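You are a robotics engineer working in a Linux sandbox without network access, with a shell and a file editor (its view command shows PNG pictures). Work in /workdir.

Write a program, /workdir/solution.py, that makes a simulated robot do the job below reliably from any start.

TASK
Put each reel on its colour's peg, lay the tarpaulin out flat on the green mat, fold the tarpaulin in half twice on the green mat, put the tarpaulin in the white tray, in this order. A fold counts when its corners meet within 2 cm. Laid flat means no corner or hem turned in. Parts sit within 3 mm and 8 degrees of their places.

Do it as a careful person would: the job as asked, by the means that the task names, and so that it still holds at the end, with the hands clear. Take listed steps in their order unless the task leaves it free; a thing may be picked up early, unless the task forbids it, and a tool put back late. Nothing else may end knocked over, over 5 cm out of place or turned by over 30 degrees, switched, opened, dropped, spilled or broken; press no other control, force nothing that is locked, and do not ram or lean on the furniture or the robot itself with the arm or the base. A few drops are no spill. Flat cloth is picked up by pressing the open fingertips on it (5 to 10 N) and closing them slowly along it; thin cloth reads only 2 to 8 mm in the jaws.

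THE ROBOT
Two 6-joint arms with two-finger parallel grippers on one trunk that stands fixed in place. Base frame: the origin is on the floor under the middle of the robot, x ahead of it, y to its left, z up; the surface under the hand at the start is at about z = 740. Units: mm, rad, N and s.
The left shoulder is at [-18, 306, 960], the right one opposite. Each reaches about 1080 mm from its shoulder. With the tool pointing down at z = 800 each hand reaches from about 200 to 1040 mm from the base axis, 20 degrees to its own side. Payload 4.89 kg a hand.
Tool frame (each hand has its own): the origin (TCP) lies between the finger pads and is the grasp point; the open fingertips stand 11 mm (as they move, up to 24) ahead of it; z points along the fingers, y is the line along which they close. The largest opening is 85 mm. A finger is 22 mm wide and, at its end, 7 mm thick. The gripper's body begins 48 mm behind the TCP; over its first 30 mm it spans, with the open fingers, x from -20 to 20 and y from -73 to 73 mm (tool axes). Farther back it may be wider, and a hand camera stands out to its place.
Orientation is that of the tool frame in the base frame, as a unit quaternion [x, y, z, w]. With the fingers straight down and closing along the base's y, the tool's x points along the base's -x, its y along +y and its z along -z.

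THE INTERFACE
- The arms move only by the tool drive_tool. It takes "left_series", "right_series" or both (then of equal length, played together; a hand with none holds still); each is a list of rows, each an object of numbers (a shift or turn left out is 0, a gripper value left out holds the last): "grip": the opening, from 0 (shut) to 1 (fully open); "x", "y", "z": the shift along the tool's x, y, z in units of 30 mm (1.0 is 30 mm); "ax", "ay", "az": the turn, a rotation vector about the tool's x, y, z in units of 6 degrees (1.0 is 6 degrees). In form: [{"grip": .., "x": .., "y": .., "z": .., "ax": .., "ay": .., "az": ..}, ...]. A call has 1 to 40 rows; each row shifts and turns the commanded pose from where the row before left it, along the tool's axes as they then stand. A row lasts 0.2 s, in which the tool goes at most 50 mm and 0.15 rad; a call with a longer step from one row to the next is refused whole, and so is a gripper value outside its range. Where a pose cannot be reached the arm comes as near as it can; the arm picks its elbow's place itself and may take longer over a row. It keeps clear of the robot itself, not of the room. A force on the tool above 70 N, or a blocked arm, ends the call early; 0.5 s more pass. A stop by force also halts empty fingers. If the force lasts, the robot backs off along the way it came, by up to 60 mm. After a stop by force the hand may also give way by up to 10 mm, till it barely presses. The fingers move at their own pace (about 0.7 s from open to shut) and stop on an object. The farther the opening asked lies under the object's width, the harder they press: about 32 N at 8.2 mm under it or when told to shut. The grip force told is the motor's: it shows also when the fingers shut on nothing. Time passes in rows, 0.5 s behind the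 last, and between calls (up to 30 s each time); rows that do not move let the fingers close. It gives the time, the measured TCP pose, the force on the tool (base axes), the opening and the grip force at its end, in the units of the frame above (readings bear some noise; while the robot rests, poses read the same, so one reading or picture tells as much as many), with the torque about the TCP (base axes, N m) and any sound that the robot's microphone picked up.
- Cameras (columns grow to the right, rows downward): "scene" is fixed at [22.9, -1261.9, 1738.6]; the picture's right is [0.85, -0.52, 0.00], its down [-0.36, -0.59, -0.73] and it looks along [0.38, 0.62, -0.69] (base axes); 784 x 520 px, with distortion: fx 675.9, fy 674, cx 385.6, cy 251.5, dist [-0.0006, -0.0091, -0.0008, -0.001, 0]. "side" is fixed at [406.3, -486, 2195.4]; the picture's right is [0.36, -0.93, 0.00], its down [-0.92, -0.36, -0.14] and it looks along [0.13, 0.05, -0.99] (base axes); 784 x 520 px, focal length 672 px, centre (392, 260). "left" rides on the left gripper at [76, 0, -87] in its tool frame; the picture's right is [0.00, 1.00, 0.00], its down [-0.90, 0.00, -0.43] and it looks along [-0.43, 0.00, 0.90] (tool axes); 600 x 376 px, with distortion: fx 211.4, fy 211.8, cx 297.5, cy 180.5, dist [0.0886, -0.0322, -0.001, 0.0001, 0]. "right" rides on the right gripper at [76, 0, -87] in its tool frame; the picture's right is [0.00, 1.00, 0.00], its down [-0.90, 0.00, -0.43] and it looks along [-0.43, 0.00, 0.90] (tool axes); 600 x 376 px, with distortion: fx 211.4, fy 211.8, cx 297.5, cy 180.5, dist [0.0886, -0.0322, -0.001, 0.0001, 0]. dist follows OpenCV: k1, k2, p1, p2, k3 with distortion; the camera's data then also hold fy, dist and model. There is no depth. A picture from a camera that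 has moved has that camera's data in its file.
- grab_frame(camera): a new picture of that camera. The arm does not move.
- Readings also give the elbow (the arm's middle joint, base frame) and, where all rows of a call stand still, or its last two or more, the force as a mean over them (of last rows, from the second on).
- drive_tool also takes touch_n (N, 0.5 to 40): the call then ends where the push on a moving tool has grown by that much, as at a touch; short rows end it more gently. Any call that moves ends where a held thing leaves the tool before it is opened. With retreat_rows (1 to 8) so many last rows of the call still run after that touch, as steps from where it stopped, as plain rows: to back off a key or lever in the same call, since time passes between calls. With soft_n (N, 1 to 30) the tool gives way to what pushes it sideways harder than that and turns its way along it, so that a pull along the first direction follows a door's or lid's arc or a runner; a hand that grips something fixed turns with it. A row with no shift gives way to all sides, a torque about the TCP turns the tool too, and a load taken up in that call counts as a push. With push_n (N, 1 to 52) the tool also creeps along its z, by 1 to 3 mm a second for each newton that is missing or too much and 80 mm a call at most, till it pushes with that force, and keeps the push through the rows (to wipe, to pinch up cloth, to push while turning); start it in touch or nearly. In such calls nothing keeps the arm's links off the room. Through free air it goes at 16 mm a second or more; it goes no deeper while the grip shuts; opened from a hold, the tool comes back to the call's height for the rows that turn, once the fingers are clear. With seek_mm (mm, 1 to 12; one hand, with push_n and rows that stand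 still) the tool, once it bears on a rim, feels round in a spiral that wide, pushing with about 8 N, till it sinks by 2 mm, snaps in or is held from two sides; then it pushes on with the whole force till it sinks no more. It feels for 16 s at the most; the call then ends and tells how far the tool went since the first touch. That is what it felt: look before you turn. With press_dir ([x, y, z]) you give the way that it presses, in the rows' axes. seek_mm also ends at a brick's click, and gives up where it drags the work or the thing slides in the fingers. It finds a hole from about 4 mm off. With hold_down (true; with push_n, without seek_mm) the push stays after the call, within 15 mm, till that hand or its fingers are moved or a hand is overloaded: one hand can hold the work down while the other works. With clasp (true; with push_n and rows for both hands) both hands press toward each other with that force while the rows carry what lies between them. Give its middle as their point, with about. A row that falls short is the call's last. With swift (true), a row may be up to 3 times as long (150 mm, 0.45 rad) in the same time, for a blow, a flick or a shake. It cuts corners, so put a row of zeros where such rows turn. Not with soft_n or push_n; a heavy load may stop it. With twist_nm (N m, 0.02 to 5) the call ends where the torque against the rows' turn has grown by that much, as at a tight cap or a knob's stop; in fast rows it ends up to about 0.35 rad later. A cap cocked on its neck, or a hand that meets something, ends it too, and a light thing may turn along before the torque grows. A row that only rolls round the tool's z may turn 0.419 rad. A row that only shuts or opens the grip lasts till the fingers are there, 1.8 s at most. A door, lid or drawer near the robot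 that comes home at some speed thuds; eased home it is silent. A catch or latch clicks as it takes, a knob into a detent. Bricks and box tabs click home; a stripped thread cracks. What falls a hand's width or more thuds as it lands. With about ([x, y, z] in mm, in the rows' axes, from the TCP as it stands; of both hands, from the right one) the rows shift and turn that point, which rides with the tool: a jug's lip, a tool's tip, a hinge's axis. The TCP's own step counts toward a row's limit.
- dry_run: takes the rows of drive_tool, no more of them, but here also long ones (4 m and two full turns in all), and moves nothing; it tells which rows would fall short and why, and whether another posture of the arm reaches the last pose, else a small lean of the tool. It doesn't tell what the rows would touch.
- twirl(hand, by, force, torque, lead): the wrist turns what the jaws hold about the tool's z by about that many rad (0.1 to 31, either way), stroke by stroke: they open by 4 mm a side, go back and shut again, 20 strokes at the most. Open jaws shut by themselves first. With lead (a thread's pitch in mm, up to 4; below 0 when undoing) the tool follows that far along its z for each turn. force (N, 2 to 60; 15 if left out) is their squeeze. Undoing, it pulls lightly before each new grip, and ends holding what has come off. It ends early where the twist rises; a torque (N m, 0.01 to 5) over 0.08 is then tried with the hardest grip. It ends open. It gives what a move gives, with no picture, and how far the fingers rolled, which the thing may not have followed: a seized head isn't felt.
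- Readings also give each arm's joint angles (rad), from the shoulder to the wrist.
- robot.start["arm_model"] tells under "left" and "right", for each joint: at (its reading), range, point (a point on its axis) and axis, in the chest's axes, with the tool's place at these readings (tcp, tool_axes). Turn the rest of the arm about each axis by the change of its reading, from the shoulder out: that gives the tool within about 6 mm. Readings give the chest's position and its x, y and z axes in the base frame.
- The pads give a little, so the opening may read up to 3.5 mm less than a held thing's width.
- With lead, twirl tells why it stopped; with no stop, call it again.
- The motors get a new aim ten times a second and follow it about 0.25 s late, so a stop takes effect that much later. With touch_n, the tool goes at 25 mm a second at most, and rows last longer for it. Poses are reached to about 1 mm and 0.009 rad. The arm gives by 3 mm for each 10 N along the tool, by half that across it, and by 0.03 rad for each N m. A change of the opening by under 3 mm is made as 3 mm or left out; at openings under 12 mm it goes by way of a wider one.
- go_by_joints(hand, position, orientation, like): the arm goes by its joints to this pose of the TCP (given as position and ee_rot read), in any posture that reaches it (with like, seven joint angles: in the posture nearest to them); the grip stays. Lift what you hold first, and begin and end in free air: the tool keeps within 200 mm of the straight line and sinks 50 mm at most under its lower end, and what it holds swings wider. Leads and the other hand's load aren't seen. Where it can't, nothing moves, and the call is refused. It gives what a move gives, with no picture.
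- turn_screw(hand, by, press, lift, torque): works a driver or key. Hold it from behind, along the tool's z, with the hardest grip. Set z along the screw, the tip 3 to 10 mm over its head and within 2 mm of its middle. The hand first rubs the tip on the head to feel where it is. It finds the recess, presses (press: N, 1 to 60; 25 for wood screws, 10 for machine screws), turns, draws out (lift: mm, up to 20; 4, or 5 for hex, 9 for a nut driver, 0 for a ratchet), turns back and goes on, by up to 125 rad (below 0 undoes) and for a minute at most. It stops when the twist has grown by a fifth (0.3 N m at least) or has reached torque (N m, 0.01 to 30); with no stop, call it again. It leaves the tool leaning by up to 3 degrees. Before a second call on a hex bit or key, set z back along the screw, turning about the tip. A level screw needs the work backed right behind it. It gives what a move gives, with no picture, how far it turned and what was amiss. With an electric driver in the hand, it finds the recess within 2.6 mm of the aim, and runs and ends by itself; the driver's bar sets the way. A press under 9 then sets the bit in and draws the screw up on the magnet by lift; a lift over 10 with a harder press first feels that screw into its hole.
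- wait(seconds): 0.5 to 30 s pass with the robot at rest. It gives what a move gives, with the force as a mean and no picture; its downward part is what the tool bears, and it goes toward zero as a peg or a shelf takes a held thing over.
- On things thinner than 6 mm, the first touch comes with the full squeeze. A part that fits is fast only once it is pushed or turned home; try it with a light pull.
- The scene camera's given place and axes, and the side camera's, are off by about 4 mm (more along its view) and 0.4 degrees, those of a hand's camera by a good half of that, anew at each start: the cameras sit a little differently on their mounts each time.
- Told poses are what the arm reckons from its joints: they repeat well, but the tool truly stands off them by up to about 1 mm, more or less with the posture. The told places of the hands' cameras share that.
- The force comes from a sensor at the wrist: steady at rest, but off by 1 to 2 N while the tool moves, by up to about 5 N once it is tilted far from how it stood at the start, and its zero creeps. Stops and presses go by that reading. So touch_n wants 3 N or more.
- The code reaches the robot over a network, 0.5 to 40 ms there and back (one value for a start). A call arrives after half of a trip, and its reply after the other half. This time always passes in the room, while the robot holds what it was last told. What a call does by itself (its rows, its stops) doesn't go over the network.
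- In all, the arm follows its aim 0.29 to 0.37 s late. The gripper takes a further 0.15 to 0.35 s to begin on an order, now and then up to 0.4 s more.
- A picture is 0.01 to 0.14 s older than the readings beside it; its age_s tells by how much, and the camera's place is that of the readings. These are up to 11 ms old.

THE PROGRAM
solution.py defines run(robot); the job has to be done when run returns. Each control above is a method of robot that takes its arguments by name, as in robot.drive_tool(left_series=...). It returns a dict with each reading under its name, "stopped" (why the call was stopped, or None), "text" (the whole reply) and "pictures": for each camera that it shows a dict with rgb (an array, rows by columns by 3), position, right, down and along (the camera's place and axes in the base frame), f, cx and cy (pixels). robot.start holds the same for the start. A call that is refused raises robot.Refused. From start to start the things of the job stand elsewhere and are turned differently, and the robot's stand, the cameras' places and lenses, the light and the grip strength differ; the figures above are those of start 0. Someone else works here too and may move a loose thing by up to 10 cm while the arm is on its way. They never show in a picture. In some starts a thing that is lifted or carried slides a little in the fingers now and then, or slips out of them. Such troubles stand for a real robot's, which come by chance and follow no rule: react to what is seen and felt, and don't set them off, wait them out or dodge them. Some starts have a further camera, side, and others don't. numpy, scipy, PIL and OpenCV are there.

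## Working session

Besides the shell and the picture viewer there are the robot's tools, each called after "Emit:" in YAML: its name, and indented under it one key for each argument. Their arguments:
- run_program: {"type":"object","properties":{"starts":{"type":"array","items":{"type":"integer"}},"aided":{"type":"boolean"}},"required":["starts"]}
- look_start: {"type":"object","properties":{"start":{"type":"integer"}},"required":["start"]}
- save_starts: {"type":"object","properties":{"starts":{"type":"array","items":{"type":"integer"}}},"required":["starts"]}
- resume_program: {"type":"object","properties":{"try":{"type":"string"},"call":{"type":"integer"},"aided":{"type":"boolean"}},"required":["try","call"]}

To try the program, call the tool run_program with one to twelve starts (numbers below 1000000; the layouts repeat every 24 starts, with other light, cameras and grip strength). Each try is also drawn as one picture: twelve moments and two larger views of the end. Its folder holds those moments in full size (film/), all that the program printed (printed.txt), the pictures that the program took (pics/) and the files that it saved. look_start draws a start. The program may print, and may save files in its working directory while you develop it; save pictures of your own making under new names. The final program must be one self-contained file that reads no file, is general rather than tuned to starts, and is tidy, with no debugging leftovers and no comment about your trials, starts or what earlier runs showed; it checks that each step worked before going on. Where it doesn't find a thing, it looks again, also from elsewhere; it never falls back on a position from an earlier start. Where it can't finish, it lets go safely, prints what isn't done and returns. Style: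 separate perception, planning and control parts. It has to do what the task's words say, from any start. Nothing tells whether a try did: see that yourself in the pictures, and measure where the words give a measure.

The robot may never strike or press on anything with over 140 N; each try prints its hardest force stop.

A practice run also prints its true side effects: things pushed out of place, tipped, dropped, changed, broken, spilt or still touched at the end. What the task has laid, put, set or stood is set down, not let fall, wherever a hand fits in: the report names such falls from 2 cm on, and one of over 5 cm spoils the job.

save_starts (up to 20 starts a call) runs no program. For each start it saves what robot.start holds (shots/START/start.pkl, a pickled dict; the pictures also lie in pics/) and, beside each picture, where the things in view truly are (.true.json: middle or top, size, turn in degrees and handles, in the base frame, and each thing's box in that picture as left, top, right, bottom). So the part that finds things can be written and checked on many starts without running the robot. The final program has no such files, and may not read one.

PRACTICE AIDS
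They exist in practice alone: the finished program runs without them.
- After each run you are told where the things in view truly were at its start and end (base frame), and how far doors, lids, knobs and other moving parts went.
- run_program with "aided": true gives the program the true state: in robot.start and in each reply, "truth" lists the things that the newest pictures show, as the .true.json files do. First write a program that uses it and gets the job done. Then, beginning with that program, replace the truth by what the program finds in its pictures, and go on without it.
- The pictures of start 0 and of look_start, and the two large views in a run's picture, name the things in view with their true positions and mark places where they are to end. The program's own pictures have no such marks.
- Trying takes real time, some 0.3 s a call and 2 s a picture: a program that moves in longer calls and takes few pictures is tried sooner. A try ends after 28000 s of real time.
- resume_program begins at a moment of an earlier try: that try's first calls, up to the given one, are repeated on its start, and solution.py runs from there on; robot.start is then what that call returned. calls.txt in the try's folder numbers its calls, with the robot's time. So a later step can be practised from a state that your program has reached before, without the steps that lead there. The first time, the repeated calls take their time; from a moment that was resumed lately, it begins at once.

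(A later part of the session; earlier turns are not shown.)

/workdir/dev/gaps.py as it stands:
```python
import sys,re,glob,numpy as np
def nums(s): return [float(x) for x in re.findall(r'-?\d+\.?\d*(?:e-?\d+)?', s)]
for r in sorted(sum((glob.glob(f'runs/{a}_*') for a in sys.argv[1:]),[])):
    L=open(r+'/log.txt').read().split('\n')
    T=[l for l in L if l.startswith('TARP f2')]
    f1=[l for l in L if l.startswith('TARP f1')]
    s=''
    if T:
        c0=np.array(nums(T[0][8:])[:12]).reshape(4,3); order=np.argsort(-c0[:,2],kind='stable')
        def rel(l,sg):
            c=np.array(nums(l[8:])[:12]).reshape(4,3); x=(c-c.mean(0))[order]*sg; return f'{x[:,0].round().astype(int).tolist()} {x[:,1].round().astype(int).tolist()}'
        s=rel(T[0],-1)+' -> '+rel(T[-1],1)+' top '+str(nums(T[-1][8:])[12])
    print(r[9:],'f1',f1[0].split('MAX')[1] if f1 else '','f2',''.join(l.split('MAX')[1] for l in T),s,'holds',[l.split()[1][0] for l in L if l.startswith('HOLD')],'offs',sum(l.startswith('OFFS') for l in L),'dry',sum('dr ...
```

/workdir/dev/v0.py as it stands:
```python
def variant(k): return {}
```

```bash
cd /workdir; python3 dev/gaps.py 063 | cut -c1-170; python3 dev/stag.py | awk '$2=="063"'; for d in runs/063_*; do echo -n "${d:5} "; grep -E "^OFFS" $d/log.txt | sed 's/other/s/; s/OFFS -1//; s/flap.*//' | tr '\n' ';'; echo; done
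```

```text
start1019 f1  19.9 f2  16.5 16.9 16.1 13.6 [-4, -1, -5, 11] [2, -5, 4, 0] -> [-4, -1, -3, 8] [2, -5, 5, -3] top 766.0 holds ['T', 'T'] offs 1 dry 4 ['Done.']
start1029 f1  9.6 f2  10.2 10.1 9.5 16.0 [0, 2, -6, 3] [2, -4, 2, -2] -> [2, 1, -9, 7] [4, -4, -1, 0] top 769.0 holds ['T', 'T'] offs 2 dry 4 ['Done.']
start2403 f1  13.5 f2  10.7 10.7 11.2 11.2 10.5 [-2, 0, -4, 6] [3, -2, 1, -2] -> [2, 4, 0, -6] [4, -3, 0, -1] top 764.0 holds ['T', 'T'] offs 4 dry 4 ['Done.']
start960 f1  13.1 f2  13.0 13.0 16.5 [-4, 0, 2, 2] [0, 2, 6, -8] -> [0, -2, 8, -8] [-2, -4, 0, 4] top 763.0 holds ['T', 'T'] offs 1 dry 4 ['Done.']
start964 f1  10.5 f2  9.9 9.9 9.8 11.7 [-2, 0, -3, 6] [2, -4, 2, -1] -> [0, -1, -5, 6] [4, -4, 2, -2] top 772.0 holds ['T', 'T'] offs 5 dry 4 ['Done.']
start975 f1  9.5 f2  9.2 10.0 9.2 10.5 [0, 0, -4, 4] [1, -5, 3, 1] -> [1, 0, -6, 4] [3, -5, 2, -1] top 772.0 holds ['T', 'T'] offs 1 dry 4 ['Done.']
start976 f1  9.1 f2  11.0 10.0 11.3 13.2 12.4 [2, 3, -7, 1] [5, 0, 0, -4] -> [2, 1, -7, 5] [6, 0, -2, -3] top 765.0 holds ['T', 'T'] offs 3 dry 4 ['Done.']
start977 f1  9.1 f2  14.4 13.7 13.6 16.6 [-3, -3, -2, 7] [5, -1, -1, -4] -> [-2, -2, -4, 8] [7, 0, -2, -5] top 764.0 holds ['T', 'T'] offs 5 dry 4 ['Done.']
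start978 f1  13.2 f2  13.0 12.4 12.7 12.4 [1, 3, -5, 2] [4, -6, 4, 0] -> [-1, 0, -6, 6] [4, -6, 2, 0] top 767.0 holds ['T', 'T'] offs 2 dry 4 ['Done.']
start979 f1  9.4 f2  10.7 10.3 11.0 10.4 10.6 [1, 2, -5, 3] [3, -5, 3, -2] -> [2, 0, -6, 4] [2, -5, 3, -1] top 774.0 holds ['T', 'T'] offs 2 dry 4 ['Done.']
0 063 shift -11.5 near -5 far 8 u [0, -2, 0, -9] v [7, 4, 0, 9] z [9, 4, 1, 1] gap  13.0  16.5 1
2 063 shift 7.4 near -9 far -4 u [-3, -4, 0, -7] v [2, 8, 0, 2] z [6, 5, 3, 1] gap  9.2  10.5 1
5 063 shift 10.1 near -9 far -8 u [-1, -4, 0, -9] v [-2, 3, 0, 3] z [6, 5, 3, 1] gap  10.7  10.5 4
8 063 shift 10.8 near -6 far -7 u [-9, -10, 0, -8] v [-5, 0, 0, 4] z [7, 5, 3, 1] gap  11.0  12.4 3
9 063 shift 13.3 near -7 far -7 u [-6, -8, 0, -7] v [0, 10, 0, 4] z [6, 5, 3, 1] gap  13.0  12.4 2
10 063 shift 17.6 near -8 far -18 u [-1, -4, 0, -16] v [2, 9, 0, 4] z [6, 4, 2, 1] gap  16.5  13.6 noff
11 063 shift 13.0 near -8 far -8 u [-1, -3, 0, -9] v [0, 6, 0, 3] z [6, 5, 3, 1] gap  9.9  11.7 5
13 063 shift 10.9 near -8 far -7 u [1, 1, 0, -9] v [-6, 0, 0, 3] z [6, 5, 3, 1] gap  14.4  16.6 5
14 063 shift 11.8 near -6 far -7 u [-6, -8, 0, -9] v [0, 6, 0, 4] z [6, 5, 3, 1] gap  10.2  16.0 2
14 063 shift 12.9 near -6 far -7 u [-6, -7, 0, -8] v [0, 8, 0, 5] z [7, 5, 4, 1] gap  10.7  10.6 2
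063_start1019  None s None ;
063_start1029  [-5.1 -2.3] s -6.0 ; [ 2. -1.] s 4.0 ;
063_start2403  [3.4 1.3] s 19.6 ; [-4.5 -0.2] s 10.8 ; [-13.1   5.3] s 2.0 ; [-14.7   4. ] s -1.1 ;
063_start960  [2.3 1.1] s -3.6 ;
063_start964  [-10.4  -1.2] s 2.0 ; [ 1.7 -1.6] s 17.7 ; [-4.1 -0.8] s 9.0 ; [-12.5   4.1] s 3.4 ; [-15.3   4.5] s -0.8 ;
063_start975  [-3.7  1.4] s -0.2 ;
063_start976  [-6.1 -5.1] s -4.8 ; [ 7.  -2.2] s 11.6 ; [3.2 2.3] s 5.4 ;
063_start977  [ 2.3 -4.9] s 24.7 ; [ 8.4 -2.2] s 31.4 ; [9.  2.3] s 32.5 ; [-1.5  3.7] s 19.9 ; [-12.3   1.7] s 12.3 ;
063_start978  [-10.9  -2.9] s -6.0 ; [ 0.8 -0.2] s 2.0 ;
063_start979  [-5.7 -1.5] s -6.7 ; [0.5 0.9] s 0.2 ;
```

```bash
cd /workdir && cp -r dev/src dev/src_ctx15a && cat dev/build.sh && dev/build.sh final && wc solution.py && awk 'length>120' solution.py | wc -l && python3 -m pyflakes solution.py; cp solution.py dev/final_064.py; diff dev/final_059.py solution.py
```

```text
#!/bin/bash
# build.sh [variant file] : dev build ; build.sh final : clean build
cd /workdir
if [ "$1" = final ]; then cat dev/src/[a-e]_*.py > solution.py; else cat dev/src/[a-e]_*.py dev/src/z_harness.py ${1:-dev/v0.py} > solution.py; fi
python3 -c "import ast;ast.parse(open('/workdir/solution.py').read())" && wc -l solution.py; date
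1964 solution.py
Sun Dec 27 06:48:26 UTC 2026
 1964 11416 96660 solution.py
0
34a35
> BULGE = 5.0
546a548,555
> def find_crease(view, held, side):
>     """Where along u the cloth that hangs from the fingertips at held will crease, seen at this side; or None."""
>     top = TopView(view.past_fingertips(), Rect(held.at(-70, 0), held.angle, (220, 140)), MAT_Z + 8, 0.7)
>     patches = top.blobs(top.mask('blue'), 500, gap=3, speck=0)
>     beside = [ahead for patch in patches[:1] for ahead, aside in held.local(patch.outline) if 0 < side * aside < 15]
>     return min(beside) + BULGE if beside else None
> 
> 
571d579
< PEAK = 2.0
573c581
< FALL_SHORT = (4.0, 2.5)
---
> FALL_SHORT = (5.5, 2.5)
1101c1109
<         yield from hem_plans(space, both_corners(sheet), grasp, fold_over(start, end, half - flap(sheet, grasp) + PEAK))
---
>         yield from hem_plans(space, both_corners(sheet), grasp, fold_over(start, end, half - flap(sheet, grasp)))
1485a1494
> SURPLUS = 7.5
1878,1884c1887
<         for _ in range(3):
<             offset = self.corner_offset(plan, side)
<             if offset is None or length(offset) < MET:
<                 break
<             plan = corrected(plan, *(0.6 * offset))
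<             if not self.rig.carry(hem_paths(plan.grips, plan.stations[-2:3:-1] + plan.stations[3:])):
<                 break
---
>         plan = self.match_corners(plan, side)
1889a1893,1911
>     def match_corners(self, plan, side):
>         """Lay the held hem down anew till its corner at side is over the one beneath it; returns the last plan."""
>         missing = 0.0
>         for _ in range(5):
>             seen = self.corner_offset(plan, side)
>             if seen is None:
>                 break
>             offset, surplus = seen
>             if length(offset + (missing, 0)) < MET and surplus > SURPLUS:
>                 # The hands are in place, yet the lower half is too long: the jaws hold less cloth than was meant.
>                 missing = surplus - offset[0]
>             offset[0] += missing
>             if length(offset) < MET:
>                 break
>             plan = corrected(plan, *(0.6 * offset))
>             if not self.rig.carry(hem_paths(plan.grips, plan.stations[-2:3:-1] + plan.stations[3:])):
>                 break
>         return plan
> 
1891c1913
<         """How far the held corner at side has to move ahead and to the left, to fall on the one beneath it.
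---
>         """How far the held corner at side has to move ahead and to the left, and how much longer the lower half is.
1898c1920
<         held = Rect(self.rig.tips(hand), plan.stations[-1].angle, (0, 0))
---
>         held, view = Rect(self.rig.tips(hand), plan.stations[-1].angle, (0, 0)), self.rig.view(hand)
1900,1901c1922,1925
<         corner = find_corner(self.rig.view(hand), landing, unit(held.u + side * held.v))
<         return None if corner is None else held.local(corner) - held.local(landing)
---
>         corner, crease = find_corner(view, landing, unit(held.u + side * held.v)), find_crease(view, held, side)
>         if corner is None or crease is None:
>             return None
>         return held.local(corner) - held.local(landing), 2 * (held.local(corner)[0] - crease) - TARP_SIZE[0]
python3.13: No module named pyflakes
```

Emit:
run_program:
  starts: [2412,2413,2414,2415,2416,2417,2418,2419,2420,2421,2422,2423]

```text
start 2412: the program ran to its end; ended at 316 s after 172 calls; force stops 0; side effects: none; picture: runs/064_start2412/film.png
truly, at the start (base frame, mm): red strap reel middle [735.0, 169.0, 755.0], turned 51.0 degrees; yellow strap reel middle [609.0, 237.0, 755.0], turned 33.0 degrees; green strap reel middle [682.0, 66.0, 755.0], turned -76.0 degrees; black strap reel middle [787.0, 250.0, 755.0], turned -178.0 degrees; tarpaulin middle [662.0, 552.0, 741.0], its own corners [[811.0, 699.0, 718.0], [475.0, 661.0, 724.0], [504.0, 394.0, 742.0], [860.0, 456.0, 742.0]], 100% lying open; green mat top [710.0, 240.0, 742.0], turned -90.0 degrees; white tray top [753.0, -95.0, 745.0], turned -90.0 degrees; white tray middle [715.0, -95.0, 758.0], turned -90.0 degrees; spare servo middle [632.0, -255.0, 750.0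], turned -82.0 degrees; bearing packet middle [740.0, -255.0, 749.0], turned -96.0 degrees; spares box left front ear middle [625.0, -337.0, 741.0], turned to -0.0 degrees (shut 90.0, open 0.0); spares box left side middle [714.0, -337.0, 741.0], turned to -0.0 degrees (shut 90.0, open 0.0); spares box left back ear middle [802.0, -337.0, 741.0], turned to 0.0 degrees (shut 90.0, open 0.0)
truly, at the end (base frame, mm): red strap reel middle [590.0, -22.0, 758.0], turned 63.0 degrees; yellow strap reel middle [590.0, -70.0, 758.0], turned 34.0 degrees; green strap reel middle [589.0, -120.0, 758.0], turned -61.0 degrees; black strap reel middle [590.0, -169.0, 758.0], turned -178.0 degrees; tarpaulin middle [755.0, -96.0, 752.0], its own corners [[693.0, -9.0, 746.0], [706.0, -14.0, 746.0], [697.0, -15.0, 753.0], [698.0, -14.0, 748.0]], 25% lying open; green mat top [710.0, 240.0, 742.0], turned -90.0 degrees; white tray top [753.0, -95.0, 745.0], turned -90.0 degrees; spare servo middle [632.0, -255.0, 750.0], turned -82.0 degrees; spares box left front ear middle [625.0, -337.0, 741.0], turned to -0.0 degrees (shut 90.0, open 0.0); spares box inner wall middle [566.0, -450.0, 741.0], turned to -0.0 degrees (shut 90.0, open 0.0); spares box wall top middle [595.0, -450.0, 741.0], turned to -0.0 degrees (shut 90.0, open 0.0); spares box front wall middle [625.0, -450.0, 741.0], turned to -0.0 degrees (shut 90.0, open 0.0); spares box left side middle [714.0, -337.0, 741.0], turned to -0.0 degrees (shut 90.0, open 0.0); bearing packet middle [740.0, -255.0, 749.0], turned -96.0 degrees; spares box middle [714.0, -450.0, 741.0], turned -90.0 degrees; spares box right front ear middle [625.0, -563.0, 741.0], turned to -0.0 degrees (shut 90.0, open 0.0)
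truly, parts that move: spares box left front ear turns from 90 (shut) to 0 (open) degrees: -0 at the start, -0 to -0 on the way, -0 at the end; spares box left side turns from 90 (shut) to 0 (open) degrees: -0 at the start, -0 to -0 on the way, -0 at the end; spares box left back ear turns from 90 (shut) to 0 (open) degrees: 0 at the start, 0 to 0 on the way, 0 at the end; spares box inner wall turns from 90 (shut) to 0 (open) degrees: -0 at the start, -0 to -0 on the way, -0 at the end; spares box wall top turns from 90 (shut) to 0 (open) degrees: -0 at the start, -0 to -0 on the way, -0 at the end; spares box front wall turns from 90 (shut) to 0 (open) degrees: -0 at the start, -0 to -0 on the way, -0 at the end; spares box left lid wing turns from 90 (shut) to 0 (open) degrees: 0 at the start, 0 to 0 on the way, 0 at the end; spares box back wall turns from 90 (shut) to 0 (open) degrees: -0 at the start, -0 to -0 on the way, -0 at the end
Done.

start 2413: the program ran to its end; ended at 329 s after 172 calls; force stops 0; side effects: none; picture: runs/064_start2413/film.png
truly, at the start (base frame, mm): red strap reel middle [660.0, 205.0, 755.0], turned 90.0 degrees; yellow strap reel middle [652.0, 109.0, 755.0], turned -106.0 degrees; green strap reel middle [771.0, 179.0, 755.0], turned -19.0 degrees; black strap reel middle [606.0, 184.0, 755.0], turned 129.0 degrees; tarpaulin middle [683.0, 506.0, 741.0], its own corners [[875.0, 639.0, 739.0], [516.0, 649.0, 744.0], [497.0, 382.0, 744.0], [857.0, 369.0, 741.0]], 100% lying open; green mat top [660.0, 190.0, 742.0], turned -90.0 degrees; white tray top [703.0, -145.0, 745.0], turned -90.0 degrees; white tray middle [665.0, -145.0, 758.0], turned -90.0 degrees; spare servo middle [582.0, -305.0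, 750.0], turned -82.0 degrees; bearing packet middle [690.0, -305.0, 749.0], turned -96.0 degrees
truly, at the end (base frame, mm): red strap reel middle [540.0, -73.0, 758.0], turned 91.0 degrees; yellow strap reel middle [540.0, -122.0, 758.0], turned -106.0 degrees; green strap reel middle [540.0, -171.0, 758.0], turned -19.0 degrees; black strap reel middle [541.0, -220.0, 758.0], turned 173.0 degrees; tarpaulin middle [706.0, -140.0, 754.0], its own corners [[653.0, -53.0, 750.0], [654.0, -61.0, 749.0], [652.0, -53.0, 746.0], [658.0, -57.0, 746.0]], 23% lying open; green mat top [660.0, 190.0, 742.0], turned -90.0 degrees; white tray top [703.0, -145.0, 745.0], turned -90.0 degrees; spare servo middle [582.0, -305.0, 750.0], turned -82.0 degrees; spares box left front ear middle [575.0, -387.0, 741.0], turned to -0.0 degrees (shut 90.0, open 0.0); spares box inner wall middle [516.0, -500.0, 741.0], turned to -0.0 degrees (shut 90.0, open 0.0); spares box wall top middle [545.0, -500.0, 741.0], turned to -0.0 degrees (shut 90.0, open 0.0); spares box front wall middle [575.0, -500.0, 741.0], turned to -0.0 degrees (shut 90.0, open 0.0); spares box left side middle [664.0, -387.0, 741.0], turned to -0.0 degrees (shut 90.0, open 0.0); bearing packet middle [690.0, -305.0, 749.0], turned -96.0 degrees; spares box middle [664.0, -500.0, 741.0], turned -90.0 degrees; white tray middle [665.0, -146.0, 758.0], turned -90.0 degrees
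truly, parts that move: spares box left front ear turns from 90 (shut) to 0 (open) degrees: -0 at the start, -0 to -0 on the way, -0 at the end; spares box left side turns from 90 (shut) to 0 (open) degrees: -0 at the start, -0 to -0 on the way, -0 at the end; spares box inner wall turns from 90 (shut) to 0 (open) degrees: -0 at the start, -0 to -0 on the way, -0 at the end; spares box wall top turns from 90 (shut) to 0 (open) degrees: -0 at the start, -0 to -0 on the way, -0 at the end; spares box front wall turns from 90 (shut) to 0 (open) degrees: -0 at the start, -0 to -0 on the way, -0 at the end; spares box left back ear turns from 90 (shut) to 0 (open) degrees: 0 at the start, 0 to 0 on the way, 0 at the end; spares box left lid wing turns from 90 (shut) to 0 (open) degrees: 0 at the start, 0 to 0 on the way, 0 at the end; spares box right front ear turns from 90 (shut) to 0 (open) degrees: -0 at the start, -0 to -0 on the way, -0 at the end
Done.

start 2414: the program ran to its end; ended at 304 s after 164 calls; force stops 0; side effects: none; picture: runs/064_start2414/film.png
truly, at the start (base frame, mm): red strap reel middle [715.0, -22.0, 755.0], turned -157.0 degrees; yellow strap reel middle [448.0, 1.0, 755.0], turned 14.0 degrees; green strap reel middle [564.0, 137.0, 755.0], turned -129.0 degrees; black strap reel middle [570.0, 60.0, 755.0], turned -123.0 degrees; tarpaulin middle [517.0, 470.0, 741.0], its own corners [[692.0, 598.0, 719.0], [354.0, 599.0, 764.0], [335.0, 341.0, 741.0], [695.0, 341.0, 744.0]], 100% lying open; green mat top [560.0, 140.0, 742.0], turned -90.0 degrees; white tray top [603.0, -195.0, 745.0], turned -90.0 degrees; white tray middle [565.0, -195.0, 758.0], turned -90.0 degrees; bearing packet middle [590.0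, -355.0, 749.0], turned -96.0 degrees; spare servo middle [482.0, -355.0, 750.0], turned -82.0 degrees; spares box left side middle [564.0, -437.0, 741.0], turned to -0.0 degrees (shut 90.0, open 0.0); spares box left front ear middle [475.0, -437.0, 741.0], turned to -0.0 degrees (shut 90.0, open 0.0); spares box left back ear middle [652.0, -437.0, 741.0], turned to 0.0 degrees (shut 90.0, open 0.0)
truly, at the end (base frame, mm): red strap reel middle [440.0, -121.0, 758.0], turned -157.0 degrees; yellow strap reel middle [441.0, -170.0, 758.0], turned 14.0 degrees; green strap reel middle [441.0, -220.0, 758.0], turned -129.0 degrees; black strap reel middle [440.0, -268.0, 758.0], turned -137.0 degrees; tarpaulin middle [603.0, -193.0, 753.0], its own corners [[548.0, -104.0, 763.0], [547.0, -111.0, 762.0], [545.0, -106.0, 761.0], [548.0, -113.0, 758.0]], 24% lying open; green mat top [560.0, 140.0, 742.0], turned -90.0 degrees; white tray top [603.0, -195.0, 745.0], turned -90.0 degrees; spares box left front ear middle [475.0, -437.0, 741.0], turned to -0.0 degrees (shut 90.0, open 0.0); spare servo middle [482.0, -355.0, 750.0], turned -82.0 degrees; spares box front wall middle [475.0, -550.0, 741.0], turned to -0.0 degrees (shut 90.0, open 0.0); spares box wall top middle [445.0, -550.0, 741.0], turned to -0.0 degrees (shut 90.0, open 0.0); spares box inner wall middle [416.0, -550.0, 741.0], turned to -0.0 degrees (shut 90.0, open 0.0); spares box left side middle [564.0, -437.0, 741.0], turned to -0.0 degrees (shut 90.0, open 0.0); spares box middle [564.0, -550.0, 741.0], turned -90.0 degrees; bearing packet middle [590.0, -355.0, 749.0], turned -96.0 degrees; spares box left back ear middle [652.0, -437.0, 741.0], turned to 0.0 degrees (shut 90.0, open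 0.0)
truly, parts that move: spares box left side turns from 90 (shut) to 0 (open) degrees: -0 at the start, -0 to -0 on the way, -0 at the end; spares box left front ear turns from 90 (shut) to 0 (open) degrees: -0 at the start, -0 to -0 on the way, -0 at the end; spares box left back ear turns from 90 (shut) to 0 (open) degrees: 0 at the start, 0 to 0 on the way, 0 at the end; spares box inner wall turns from 90 (shut) to 0 (open) degrees: -0 at the start, -0 to -0 on the way, -0 at the end; spares box wall top turns from 90 (shut) to 0 (open) degrees: -0 at the start, -0 to -0 on the way, -0 at the end; spares box front wall turns from 90 (shut) to 0 (open) degrees: -0 at the start, -0 to -0 on the way, -0 at the end; spares box left lid wing turns from 90 (shut) to 0 (open) degrees: 0 at the start, 0 to 0 on the way, 0 at the end; spares box right front ear turns from 90 (shut) to 0 (open) degrees: -0 at the start, -0 to -0 on the way, -0 at the end
Done.

start 2415: the program ran to its end; ended at 318 s after 166 calls; force stops 0; side effects: none; picture: runs/064_start2415/film.png
truly, at the start (base frame, mm): red strap reel middle [836.0, 151.0, 755.0], turned -28.0 degrees; yellow strap reel middle [623.0, 167.0, 755.0], turned -74.0 degrees; green strap reel middle [830.0, 97.0, 755.0], turned 173.0 degrees; black strap reel middle [626.0, 89.0, 755.0], turned 114.0 degrees; tarpaulin middle [727.0, 562.0, 741.0], its own corners [[910.0, 693.0, 727.0], [557.0, 699.0, 739.0], [545.0, 437.0, 745.0], [905.0, 431.0, 741.0]], 100% lying open; green mat top [710.0, 240.0, 742.0], turned -90.0 degrees; white tray top [753.0, -95.0, 745.0], turned -90.0 degrees; white tray middle [715.0, -95.0, 758.0], turned -90.0 degrees; spare servo middle [632.0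, -255.0, 750.0], turned -82.0 degrees; bearing packet middle [740.0, -255.0, 749.0], turned -96.0 degrees; spares box left front ear middle [625.0, -337.0, 741.0], turned to -0.0 degrees (shut 90.0, open 0.0); spares box left side middle [714.0, -337.0, 741.0], turned to -0.0 degrees (shut 90.0, open 0.0); spares box left back ear middle [802.0, -337.0, 741.0], turned to 0.0 degrees (shut 90.0, open 0.0); spares box left lid wing middle [892.0, -347.0, 741.0], turned to 0.0 degrees (shut 90.0, open 0.0)
truly, at the end (base frame, mm): red strap reel middle [591.0, -21.0, 758.0], turned -28.0 degrees; yellow strap reel middle [590.0, -70.0, 758.0], turned -75.0 degrees; green strap reel middle [591.0, -119.0, 758.0], turned 173.0 degrees; black strap reel middle [590.0, -169.0, 758.0], turned 113.0 degrees; tarpaulin middle [752.0, -90.0, 753.0], its own corners [[700.0, -1.0, 752.0], [699.0, -9.0, 750.0], [695.0, -3.0, 749.0], [702.0, -6.0, 746.0]], 25% lying open; green mat top [710.0, 240.0, 742.0], turned -90.0 degrees; white tray top [753.0, -95.0, 745.0], turned -90.0 degrees; spare servo middle [632.0, -255.0, 750.0], turned -82.0 degrees; spares box left front ear middle [625.0, -337.0, 741.0], turned to -0.0 degrees (shut 90.0, open 0.0); spares box inner wall middle [566.0, -450.0, 741.0], turned to -0.0 degrees (shut 90.0, open 0.0); spares box wall top middle [595.0, -450.0, 741.0], turned to -0.0 degrees (shut 90.0, open 0.0); spares box front wall middle [625.0, -450.0, 741.0], turned to -0.0 degrees (shut 90.0, open 0.0); spares box left side middle [714.0, -337.0, 741.0], turned to -0.0 degrees (shut 90.0, open 0.0); bearing packet middle [740.0, -255.0, 749.0], turned -96.0 degrees; white tray middle [715.0, -95.0, 758.0], turned -90.0 degrees
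truly, parts that move: spares box left front ear turns from 90 (shut) to 0 (open) degrees: -0 at the start, -0 to -0 on the way, -0 at the end; spares box left side turns from 90 (shut) to 0 (open) degrees: -0 at the start, -0 to -0 on the way, -0 at the end; spares box left back ear turns from 90 (shut) to 0 (open) degrees: 0 at the start, 0 to 0 on the way, 0 at the end; spares box left lid wing turns from 90 (shut) to 0 (open) degrees: 0 at the start, 0 to 0 on the way, 0 at the end; spares box inner wall turns from 90 (shut) to 0 (open) degrees: -0 at the start, -0 to -0 on the way, -0 at the end; spares box wall top turns from 90 (shut) to 0 (open) degrees: -0 at the start, -0 to -0 on the way, -0 at the end; spares box front wall turns from 90 (shut) to 0 (open) degrees: -0 at the start, -0 to -0 on the way, -0 at the end; spares box right front ear turns from 90 (shut) to 0 (open) degrees: -0 at the start, -0 to -0 on the way, -0 at the end
Done.

start 2416: the program ran to its end; ended at 386 s after 208 calls; force stops 0; side effects: none; picture: runs/064_start2416/film.png
truly, at the start (base frame, mm): red strap reel middle [829.0, 114.0, 755.0], turned 149.0 degrees; yellow strap reel middle [649.0, -10.0, 755.0], turned -109.0 degrees; green strap reel middle [747.0, -5.0, 755.0], turned 124.0 degrees; black strap reel middle [575.0, 95.0, 755.0], turned -16.0 degrees; tarpaulin middle [711.0, 473.0, 742.0], its own corners [[890.0, 599.0, 762.0], [541.0, 599.0, 761.0], [530.0, 343.0, 745.0], [891.0, 347.0, 743.0]], 99% lying open; green mat top [710.0, 140.0, 742.0], turned -90.0 degrees; white tray top [753.0, -195.0, 745.0], turned -90.0 degrees; white tray middle [715.0, -195.0, 758.0], turned -90.0 degrees; spare servo middle [632.0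, -355.0, 750.0], turned -82.0 degrees; bearing packet middle [740.0, -355.0, 749.0], turned -96.0 degrees; spares box left front ear middle [625.0, -437.0, 741.0], turned to -0.0 degrees (shut 90.0, open 0.0); spares box left side middle [714.0, -437.0, 741.0], turned to -0.0 degrees (shut 90.0, open 0.0); spares box left back ear middle [802.0, -437.0, 741.0], turned to 0.0 degrees (shut 90.0, open 0.0)
truly, at the end (base frame, mm): red strap reel middle [590.0, -121.0, 758.0], turned 149.0 degrees; yellow strap reel middle [590.0, -170.0, 758.0], turned -108.0 degrees; green strap reel middle [590.0, -220.0, 758.0], turned 46.0 degrees; black strap reel middle [590.0, -268.0, 758.0], turned -15.0 degrees; tarpaulin middle [756.0, -193.0, 752.0], its own corners [[701.0, -106.0, 750.0], [699.0, -113.0, 749.0], [695.0, -109.0, 746.0], [708.0, -112.0, 746.0]], 25% lying open; green mat top [710.0, 140.0, 742.0], turned -90.0 degrees; white tray top [753.0, -195.0, 745.0], turned -90.0 degrees; spare servo middle [632.0, -355.0, 750.0], turned -82.0 degrees; spares box left front ear middle [625.0, -437.0, 741.0], turned to -0.0 degrees (shut 90.0, open 0.0); spares box inner wall middle [566.0, -550.0, 741.0], turned to -0.0 degrees (shut 90.0, open 0.0); spares box wall top middle [595.0, -550.0, 741.0], turned to -0.0 degrees (shut 90.0, open 0.0); spares box front wall middle [625.0, -550.0, 741.0], turned to -0.0 degrees (shut 90.0, open 0.0); spares box left side middle [714.0, -437.0, 741.0], turned to -0.0 degrees (shut 90.0, open 0.0); bearing packet middle [740.0, -355.0, 749.0], turned -96.0 degrees; white tray middle [715.0, -195.0, 758.0], turned -90.0 degrees; spares box middle [714.0, -550.0, 741.0], turned -90.0 degrees
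truly, parts that move: spares box left front ear turns from 90 (shut) to 0 (open) degrees: -0 at the start, -0 to -0 on the way, -0 at the end; spares box left side turns from 90 (shut) to 0 (open) degrees: -0 at the start, -0 to -0 on the way, -0 at the end; spares box left back ear turns from 90 (shut) to 0 (open) degrees: 0 at the start, 0 to 0 on the way, 0 at the end; spares box inner wall turns from 90 (shut) to 0 (open) degrees: -0 at the start, -0 to -0 on the way, -0 at the end; spares box wall top turns from 90 (shut) to 0 (open) degrees: -0 at the start, -0 to -0 on the way, -0 at the end; spares box front wall turns from 90 (shut) to 0 (open) degrees: -0 at the start, -0 to -0 on the way, -0 at the end; spares box left lid wing turns from 90 (shut) to 0 (open) degrees: 0 at the start, 0 to 0 on the way, 0 at the end; spares box right front ear turns from 90 (shut) to 0 (open) degrees: -0 at the start, -0 to -0 on the way, -0 at the end
The black reel: it slipped out of the fingers.
The green reel: stopped in row 4 (left hand): the held thing left the tool; the commanded pose is now the measured one.
Done.

start 2417: the program ran to its end; ended at 371 s after 198 calls; force stops 0; side effects: none; picture: runs/064_start2417/film.png
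truly, at the start (base frame, mm): red strap reel middle [600.0, 162.0, 755.0], turned 170.0 degrees; yellow strap reel middle [698.0, 241.0, 755.0], turned 16.0 degrees; green strap reel middle [717.0, 327.0, 755.0], turned 137.0 degrees; black strap reel middle [621.0, 108.0, 755.0], turned 75.0 degrees; tarpaulin middle [681.0, 608.0, 741.0], its own corners [[861.0, 749.0, 755.0], [505.0, 743.0, 737.0], [503.0, 473.0, 744.0], [863.0, 484.0, 741.0]], 100% lying open; green mat top [660.0, 290.0, 742.0], turned -90.0 degrees; white tray top [703.0, -45.0, 745.0], turned -90.0 degrees; white tray middle [665.0, -45.0, 758.0], turned -90.0 degrees; spare servo middle [582.0, -205.0, 750.0], turned -82.0 degrees
truly, at the end (base frame, mm): red strap reel middle [541.0, 29.0, 758.0], turned 169.0 degrees; yellow strap reel middle [540.0, -21.0, 758.0], turned 22.0 degrees; green strap reel middle [540.0, -69.0, 758.0], turned 138.0 degrees; black strap reel middle [540.0, -119.0, 758.0], turned 0.0 degrees; tarpaulin middle [703.0, -41.0, 753.0], its own corners [[647.0, 44.0, 749.0], [649.0, 37.0, 748.0], [646.0, 46.0, 746.0], [658.0, 42.0, 746.0]], 25% lying open; green mat top [660.0, 290.0, 742.0], turned -90.0 degrees; white tray top [703.0, -45.0, 745.0], turned -90.0 degrees; spares box left front ear middle [575.0, -287.0, 741.0], turned to -0.0 degrees (shut 90.0, open 0.0); spare servo middle [582.0, -205.0, 750.0], turned -82.0 degrees; spares box inner wall middle [516.0, -400.0, 741.0], turned to -0.0 degrees (shut 90.0, open 0.0); spares box wall top middle [545.0, -400.0, 741.0], turned to -0.0 degrees (shut 90.0, open 0.0); spares box front wall middle [575.0, -400.0, 741.0], turned to -0.0 degrees (shut 90.0, open 0.0); spares box left side middle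 [664.0, -287.0, 741.0], turned to -0.0 degrees (shut 90.0, open 0.0); bearing packet middle [690.0, -205.0, 749.0], turned -96.0 degrees; spares box middle [664.0, -400.0, 741.0], turned -90.0 degrees; spares box right front ear middle [575.0, -513.0, 741.0], turned to -0.0 degrees (shut 90.0, open 0.0)
truly, parts that move: spares box left front ear turns from 90 (shut) to 0 (open) degrees: -0 at the start, -0 to -0 on the way, -0 at the end; spares box left side turns from 90 (shut) to 0 (open) degrees: -0 at the start, -0 to -0 on the way, -0 at the end; spares box inner wall turns from 90 (shut) to 0 (open) degrees: -0 at the start, -0 to -0 on the way, -0 at the end; spares box wall top turns from 90 (shut) to 0 (open) degrees: -0 at the start, -0 to -0 on the way, -0 at the end; spares box front wall turns from 90 (shut) to 0 (open) degrees: -0 at the start, -0 to -0 on the way, -0 at the end; spares box left back ear turns from 90 (shut) to 0 (open) degrees: 0 at the start, 0 to 0 on the way, 0 at the end; spares box left lid wing turns from 90 (shut) to 0 (open) degrees: 0 at the start, 0 to 0 on the way, 0 at the end; spares box right front ear turns from 90 (shut) to 0 (open) degrees: -0 at the start, -0 to -0 on the way, -0 at the end
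The black reel: stopped in row 8 (left hand): the held thing left the tool; the commanded pose is now the measured one.
Done.

start 2418: the program ran to its end; ended at 338 s after 178 calls; force stops 0; side effects: none; picture: runs/064_start2418/film.png
truly, at the start (base frame, mm): red strap reel middle [677.0, 11.0, 755.0], turned -164.0 degrees; yellow strap reel middle [828.0, 92.0, 755.0], turned -38.0 degrees; green strap reel middle [839.0, -38.0, 755.0], turned -46.0 degrees; black strap reel middle [705.0, 187.0, 755.0], turned -73.0 degrees; tarpaulin middle [768.0, 454.0, 741.0], its own corners [[971.0, 567.0, 741.0], [628.0, 599.0, 763.0], [570.0, 350.0, 744.0], [927.0, 301.0, 741.0]], 100% lying open; green mat top [710.0, 140.0, 742.0], turned -90.0 degrees; white tray top [753.0, -195.0, 745.0], turned -90.0 degrees; white tray middle [715.0, -195.0, 758.0], turned -90.0 degrees; spare servo middle [632.0, -355.0, 750.0], turned -82.0 degrees; bearing packet middle [740.0, -355.0, 749.0], turned -96.0 degrees; spares box left front ear middle [625.0, -437.0, 741.0], turned to -0.0 degrees (shut 90.0, open 0.0)
truly, at the end (base frame, mm): red strap reel middle [590.0, -121.0, 758.0], turned -165.0 degrees; yellow strap reel middle [590.0, -172.0, 758.0], turned -38.0 degrees; green strap reel middle [591.0, -219.0, 758.0], turned -61.0 degrees; black strap reel middle [591.0, -268.0, 758.0], turned -73.0 degrees; tarpaulin middle [753.0, -197.0, 752.0], its own corners [[699.0, -107.0, 750.0], [700.0, -116.0, 749.0], [694.0, -109.0, 747.0], [706.0, -115.0, 746.0]], 26% lying open; green mat top [710.0, 140.0, 742.0], turned -90.0 degrees; white tray top [753.0, -195.0, 745.0], turned -90.0 degrees; spare servo middle [632.0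, -355.0, 750.0], turned -82.0 degrees; spares box left front ear middle [625.0, -437.0, 741.0], turned to -0.0 degrees (shut 90.0, open 0.0); spares box inner wall middle [566.0, -550.0, 741.0], turned to -0.0 degrees (shut 90.0, open 0.0); spares box wall top middle [595.0, -550.0, 741.0], turned to -0.0 degrees (shut 90.0, open 0.0); spares box front wall middle [625.0, -550.0, 741.0], turned to -0.0 degrees (shut 90.0, open 0.0); spares box left side middle [714.0, -437.0, 741.0], turned to -0.0 degrees (shut 90.0, open 0.0); bearing packet middle [740.0, -355.0, 749.0], turned -96.0 degrees; white tray middle [715.0, -195.0, 758.0], turned -90.0 degrees; spares box middle [714.0, -550.0, 741.0], turned -90.0 degrees
truly, parts that move: spares box left front ear turns from 90 (shut) to 0 (open) degrees: -0 at the start, -0 to -0 on the way, -0 at the end; spares box left side turns from 90 (shut) to 0 (open) degrees: -0 at the start, -0 to -0 on the way, -0 at the end; spares box inner wall turns from 90 (shut) to 0 (open) degrees: -0 at the start, -0 to -0 on the way, -0 at the end; spares box wall top turns from 90 (shut) to 0 (open) degrees: -0 at the start, -0 to -0 on the way, -0 at the end; spares box front wall turns from 90 (shut) to 0 (open) degrees: -0 at the start, -0 to -0 on the way, -0 at the end; spares box left back ear turns from 90 (shut) to 0 (open) degrees: 0 at the start, 0 to 0 on the way, 0 at the end; spares box left lid wing turns from 90 (shut) to 0 (open) degrees: 0 at the start, 0 to 0 on the way, 0 at the end; spares box right front ear turns from 90 (shut) to 0 (open) degrees: -0 at the start, -0 to -0 on the way, -0 at the end
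Done.

start 2419: the program ran to its end; ended at 342 s after 185 calls; force stops 0; side effects: none; picture: runs/064_start2419/film.png
truly, at the start (base frame, mm): red strap reel middle [573.0, 73.0, 755.0], turned 102.0 degrees; yellow strap reel middle [522.0, 12.0, 755.0], turned -11.0 degrees; green strap reel middle [492.0, 238.0, 755.0], turned -25.0 degrees; black strap reel middle [655.0, 44.0, 755.0], turned -24.0 degrees; tarpaulin middle [563.0, 463.0, 741.0], its own corners [[750.0, 596.0, 731.0], [396.0, 599.0, 744.0], [381.0, 337.0, 745.0], [739.0, 331.0, 743.0]], 100% lying open; green mat top [560.0, 140.0, 742.0], turned -90.0 degrees; white tray top [603.0, -195.0, 745.0], turned -90.0 degrees; white tray middle [565.0, -195.0, 758.0], turned -90.0 degrees; bearing packet middle [590.0, -355.0, 749.0], turned -96.0 degrees; spare servo middle [482.0, -355.0, 750.0], turned -82.0 degrees
truly, at the end (base frame, mm): red strap reel middle [440.0, -121.0, 758.0], turned 105.0 degrees; yellow strap reel middle [440.0, -170.0, 758.0], turned -11.0 degrees; green strap reel middle [440.0, -219.0, 758.0], turned 15.0 degrees; black strap reel middle [440.0, -269.0, 758.0], turned -23.0 degrees; tarpaulin middle [601.0, -191.0, 752.0], its own corners [[546.0, -109.0, 748.0], [546.0, -116.0, 749.0], [538.0, -109.0, 746.0], [552.0, -111.0, 746.0]], 26% lying open; green mat top [560.0, 140.0, 742.0], turned -90.0 degrees; white tray top [603.0, -195.0, 745.0], turned -90.0 degrees; spares box left front ear middle [475.0, -437.0, 741.0], turned to -0.0 degrees (shut 90.0, open 0.0); spares box front wall middle [475.0, -550.0, 741.0], turned to -0.0 degrees (shut 90.0, open 0.0); spares box wall top middle [445.0, -550.0, 741.0],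 turned to -0.0 degrees (shut 90.0, open 0.0); spare servo middle [482.0, -355.0, 750.0], turned -82.0 degrees; spares box inner wall middle [416.0, -550.0, 741.0], turned to -0.0 degrees (shut 90.0, open 0.0); spares box left side middle [564.0, -437.0, 741.0], turned to -0.0 degrees (shut 90.0, open 0.0); spares box middle [564.0, -550.0, 741.0], turned -90.0 degrees; bearing packet middle [590.0, -355.0, 749.0], turned -96.0 degrees; spares box left back ear middle [652.0, -437.0, 741.0], turned to 0.0 degrees (shut 90.0, open 0.0)
truly, parts that move: spares box left front ear turns from 90 (shut) to 0 (open) degrees: -0 at the start, -0 to -0 on the way, -0 at the end; spares box left side turns from 90 (shut) to 0 (open) degrees: -0 at the start, -0 to -0 on the way, -0 at the end; spares box left back ear turns from 90 (shut) to 0 (open) degrees: 0 at the start, 0 to 0 on the way, 0 at the end; spares box inner wall turns from 90 (shut) to 0 (open) degrees: -0 at the start, -0 to -0 on the way, -0 at the end; spares box wall top turns from 90 (shut) to 0 (open) degrees: -0 at the start, -0 to -0 on the way, -0 at the end; spares box front wall turns from 90 (shut) to 0 (open) degrees: -0 at the start, -0 to -0 on the way, -0 at the end; spares box left lid wing turns from 90 (shut) to 0 (open) degrees: 0 at the start, 0 to 0 on the way, 0 at the end; spares box right front ear turns from 90 (shut) to 0 (open) degrees: -0 at the start, -0 to -0 on the way, -0 at the end
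The green reel: stopped in row 8 (left hand): the held thing left the tool; the commanded pose is now the measured one.
Done.

start 2420: the program ran to its end; ended at 341 s after 177 calls; force stops 0; side effects: none; picture: runs/064_start2420/film.png
truly, at the start (base frame, mm): red strap reel middle [701.0, 168.0, 755.0], turned 59.0 degrees; yellow strap reel middle [672.0, 110.0, 755.0], turned 88.0 degrees; green strap reel middle [632.0, 25.0, 755.0], turned -102.0 degrees; black strap reel middle [768.0, 143.0, 755.0], turned 90.0 degrees; tarpaulin middle [707.0, 522.0, 741.0], its own corners [[892.0, 649.0, 748.0], [544.0, 646.0, 714.0], [522.0, 398.0, 744.0], [883.0, 390.0, 743.0]], 100% lying open; green mat top [710.0, 190.0, 742.0], turned -90.0 degrees; white tray top [753.0, -145.0, 745.0], turned -90.0 degrees; white tray middle [715.0, -145.0, 758.0], turned -90.0 degrees; spare servo middle [632.0, -305.0, 750.0], turned -82.0 degrees; bearing packet middle [740.0, -305.0, 749.0], turned -96.0 degrees; spares box left front ear middle [625.0, -387.0, 741.0], turned to -0.0 degrees (shut 90.0, open 0.0)
truly, at the end (base frame, mm): red strap reel middle [590.0, -72.0, 758.0], turned 44.0 degrees; yellow strap reel middle [589.0, -121.0, 758.0], turned 88.0 degrees; green strap reel middle [590.0, -170.0, 758.0], turned -103.0 degrees; black strap reel middle [589.0, -219.0, 758.0], turned 75.0 degrees; tarpaulin middle [755.0, -145.0, 753.0], its own corners [[700.0, -59.0, 751.0], [699.0, -66.0, 751.0], [691.0, -62.0, 748.0], [701.0, -67.0, 746.0]], 24% lying open; green mat top [710.0, 190.0, 742.0], turned -90.0 degrees; white tray top [753.0, -145.0, 745.0], turned -90.0 degrees; spare servo middle [632.0, -305.0,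 750.0], turned -82.0 degrees; spares box left front ear middle [625.0, -387.0, 741.0], turned to -0.0 degrees (shut 90.0, open 0.0); spares box inner wall middle [566.0, -500.0, 741.0], turned to -0.0 degrees (shut 90.0, open 0.0); spares box wall top middle [595.0, -500.0, 741.0], turned to -0.0 degrees (shut 90.0, open 0.0); spares box front wall middle [625.0, -500.0, 741.0], turned to -0.0 degrees (shut 90.0, open 0.0); spares box left side middle [714.0, -387.0, 741.0], turned to -0.0 degrees (shut 90.0, open 0.0); bearing packet middle [740.0, -305.0, 749.0], turned -96.0 degrees; spares box middle [714.0, -500.0, 741.0], turned -90.0 degrees; white tray middle [715.0, -145.0, 758.0], turned -90.0 degrees
truly, parts that move: spares box left front ear turns from 90 (shut) to 0 (open) degrees: -0 at the start, -0 to -0 on the way, -0 at the end; spares box left side turns from 90 (shut) to 0 (open) degrees: -0 at the start, -0 to -0 on the way, -0 at the end; spares box inner wall turns from 90 (shut) to 0 (open) degrees: -0 at the start, -0 to -0 on the way, -0 at the end; spares box wall top turns from 90 (shut) to 0 (open) degrees: -0 at the start, -0 to -0 on the way, -0 at the end; spares box front wall turns from 90 (shut) to 0 (open) degrees: -0 at the start, -0 to -0 on the way, -0 at the end; spares box left back ear turns from 90 (shut) to 0 (open) degrees: 0 at the start, 0 to 0 on the way, 0 at the end; spares box left lid wing turns from 90 (shut) to 0 (open) degrees: 0 at the start, 0 to 0 on the way, 0 at the end; spares box right front ear turns from 90 (shut) to 0 (open) degrees: -0 at the start, -0 to -0 on the way, -0 at the end
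The red reel: stopped in row 4 (left hand): the held thing left the tool; the commanded pose is now the measured one.
Done.

start 2421: the program ran to its end; ended at 308 s after 166 calls; force stops 0; side effects: none; picture: runs/064_start2421/film.png
truly, at the start (base frame, mm): red strap reel middle [685.0, 157.0, 755.0], turned 100.0 degrees; yellow strap reel middle [770.0, 88.0, 755.0], turned 55.0 degrees; green strap reel middle [631.0, 41.0, 755.0], turned 151.0 degrees; black strap reel middle [597.0, 253.0, 755.0], turned -154.0 degrees; tarpaulin middle [658.0, 505.0, 741.0], its own corners [[846.0, 643.0, 735.0], [486.0, 645.0, 735.0], [476.0, 376.0, 735.0], [836.0, 374.0, 743.0]], 100% lying open; green mat top [710.0, 190.0, 742.0], turned -90.0 degrees; white tray top [753.0, -145.0, 745.0], turned -90.0 degrees; white tray middle [715.0, -145.0, 758.0], turned -90.0 degrees; spare servo middle [632.0, -305.0, 750.0], turned -82.0 degrees; bearing packet middle [740.0, -305.0, 749.0], turned -96.0 degrees; spares box left front ear middle [625.0, -387.0, 741.0], turned to -0.0 degrees (shut 90.0, open 0.0); spares box left side middle [714.0, -387.0, 741.0], turned to -0.0 degrees (shut 90.0, open 0.0); spares box left back ear middle [802.0, -387.0, 741.0], turned to 0.0 degrees (shut 90.0, open 0.0)
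truly, at the end (base frame, mm): red strap reel middle [590.0, -72.0, 758.0], turned 101.0 degrees; yellow strap reel middle [590.0, -120.0, 758.0], turned 55.0 degrees; green strap reel middle [590.0, -170.0, 758.0], turned 151.0 degrees; black strap reel middle [589.0, -219.0, 758.0], turned -154.0 degrees; tarpaulin middle [752.0, -146.0, 752.0], its own corners [[697.0, -61.0, 748.0], [697.0, -67.0, 749.0], [689.0, -63.0, 746.0], [702.0, -66.0, 746.0]], 25% lying open; green mat top [710.0, 190.0, 742.0], turned -90.0 degrees; white tray top [753.0, -145.0, 745.0], turned -90.0 degrees; spare servo middle [632.0, -305.0, 750.0], turned -82.0 degrees; spares box left front ear middle [625.0, -387.0, 741.0], turned to -0.0 degrees (shut 90.0, open 0.0); spares box inner wall middle [566.0, -500.0, 741.0], turned to -0.0 degrees (shut 90.0, open 0.0); spares box wall top middle [595.0, -500.0, 741.0], turned to -0.0 degrees (shut 90.0, open 0.0); spares box front wall middle [625.0, -500.0, 741.0], turned to -0.0 degrees (shut 90.0, open 0.0); spares box left side middle [714.0, -387.0, 741.0], turned to -0.0 degrees (shut 90.0, open 0.0); bearing packet middle [740.0, -305.0, 749.0], turned -96.0 degrees; spares box middle [714.0, -500.0, 741.0], turned -90.0 degrees; white tray middle [715.0, -145.0, 758.0], turned -90.0 degrees
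truly, parts that move: spares box left front ear turns from 90 (shut) to 0 (open) degrees: -0 at the start, -0 to -0 on the way, -0 at the end; spares box left side turns from 90 (shut) to 0 (open) degrees: -0 at the start, -0 to -0 on the way, -0 at the end; spares box left back ear turns from 90 (shut) to 0 (open) degrees: 0 at the start, 0 to 0 on the way, 0 at the end; spares box inner wall turns from 90 (shut) to 0 (open) degrees: -0 at the start, -0 to -0 on the way, -0 at the end; spares box wall top turns from 90 (shut) to 0 (open) degrees: -0 at the start, -0 to -0 on the way, -0 at the end; spares box front wall turns from 90 (shut) to 0 (open) degrees: -0 at the start, -0 to -0 on the way, -0 at the end; spares box left lid wing turns from 90 (shut) to 0 (open) degrees: 0 at the start, 0 to 0 on the way, 0 at the end; spares box right front ear turns from 90 (shut) to 0 (open) degrees: -0 at the start, -0 to -0 on the way, -0 at the end
Done.

start 2422: the program ran to its end; ended at 326 s after 168 calls; force stops 0; side effects: none; picture: runs/064_start2422/film.png
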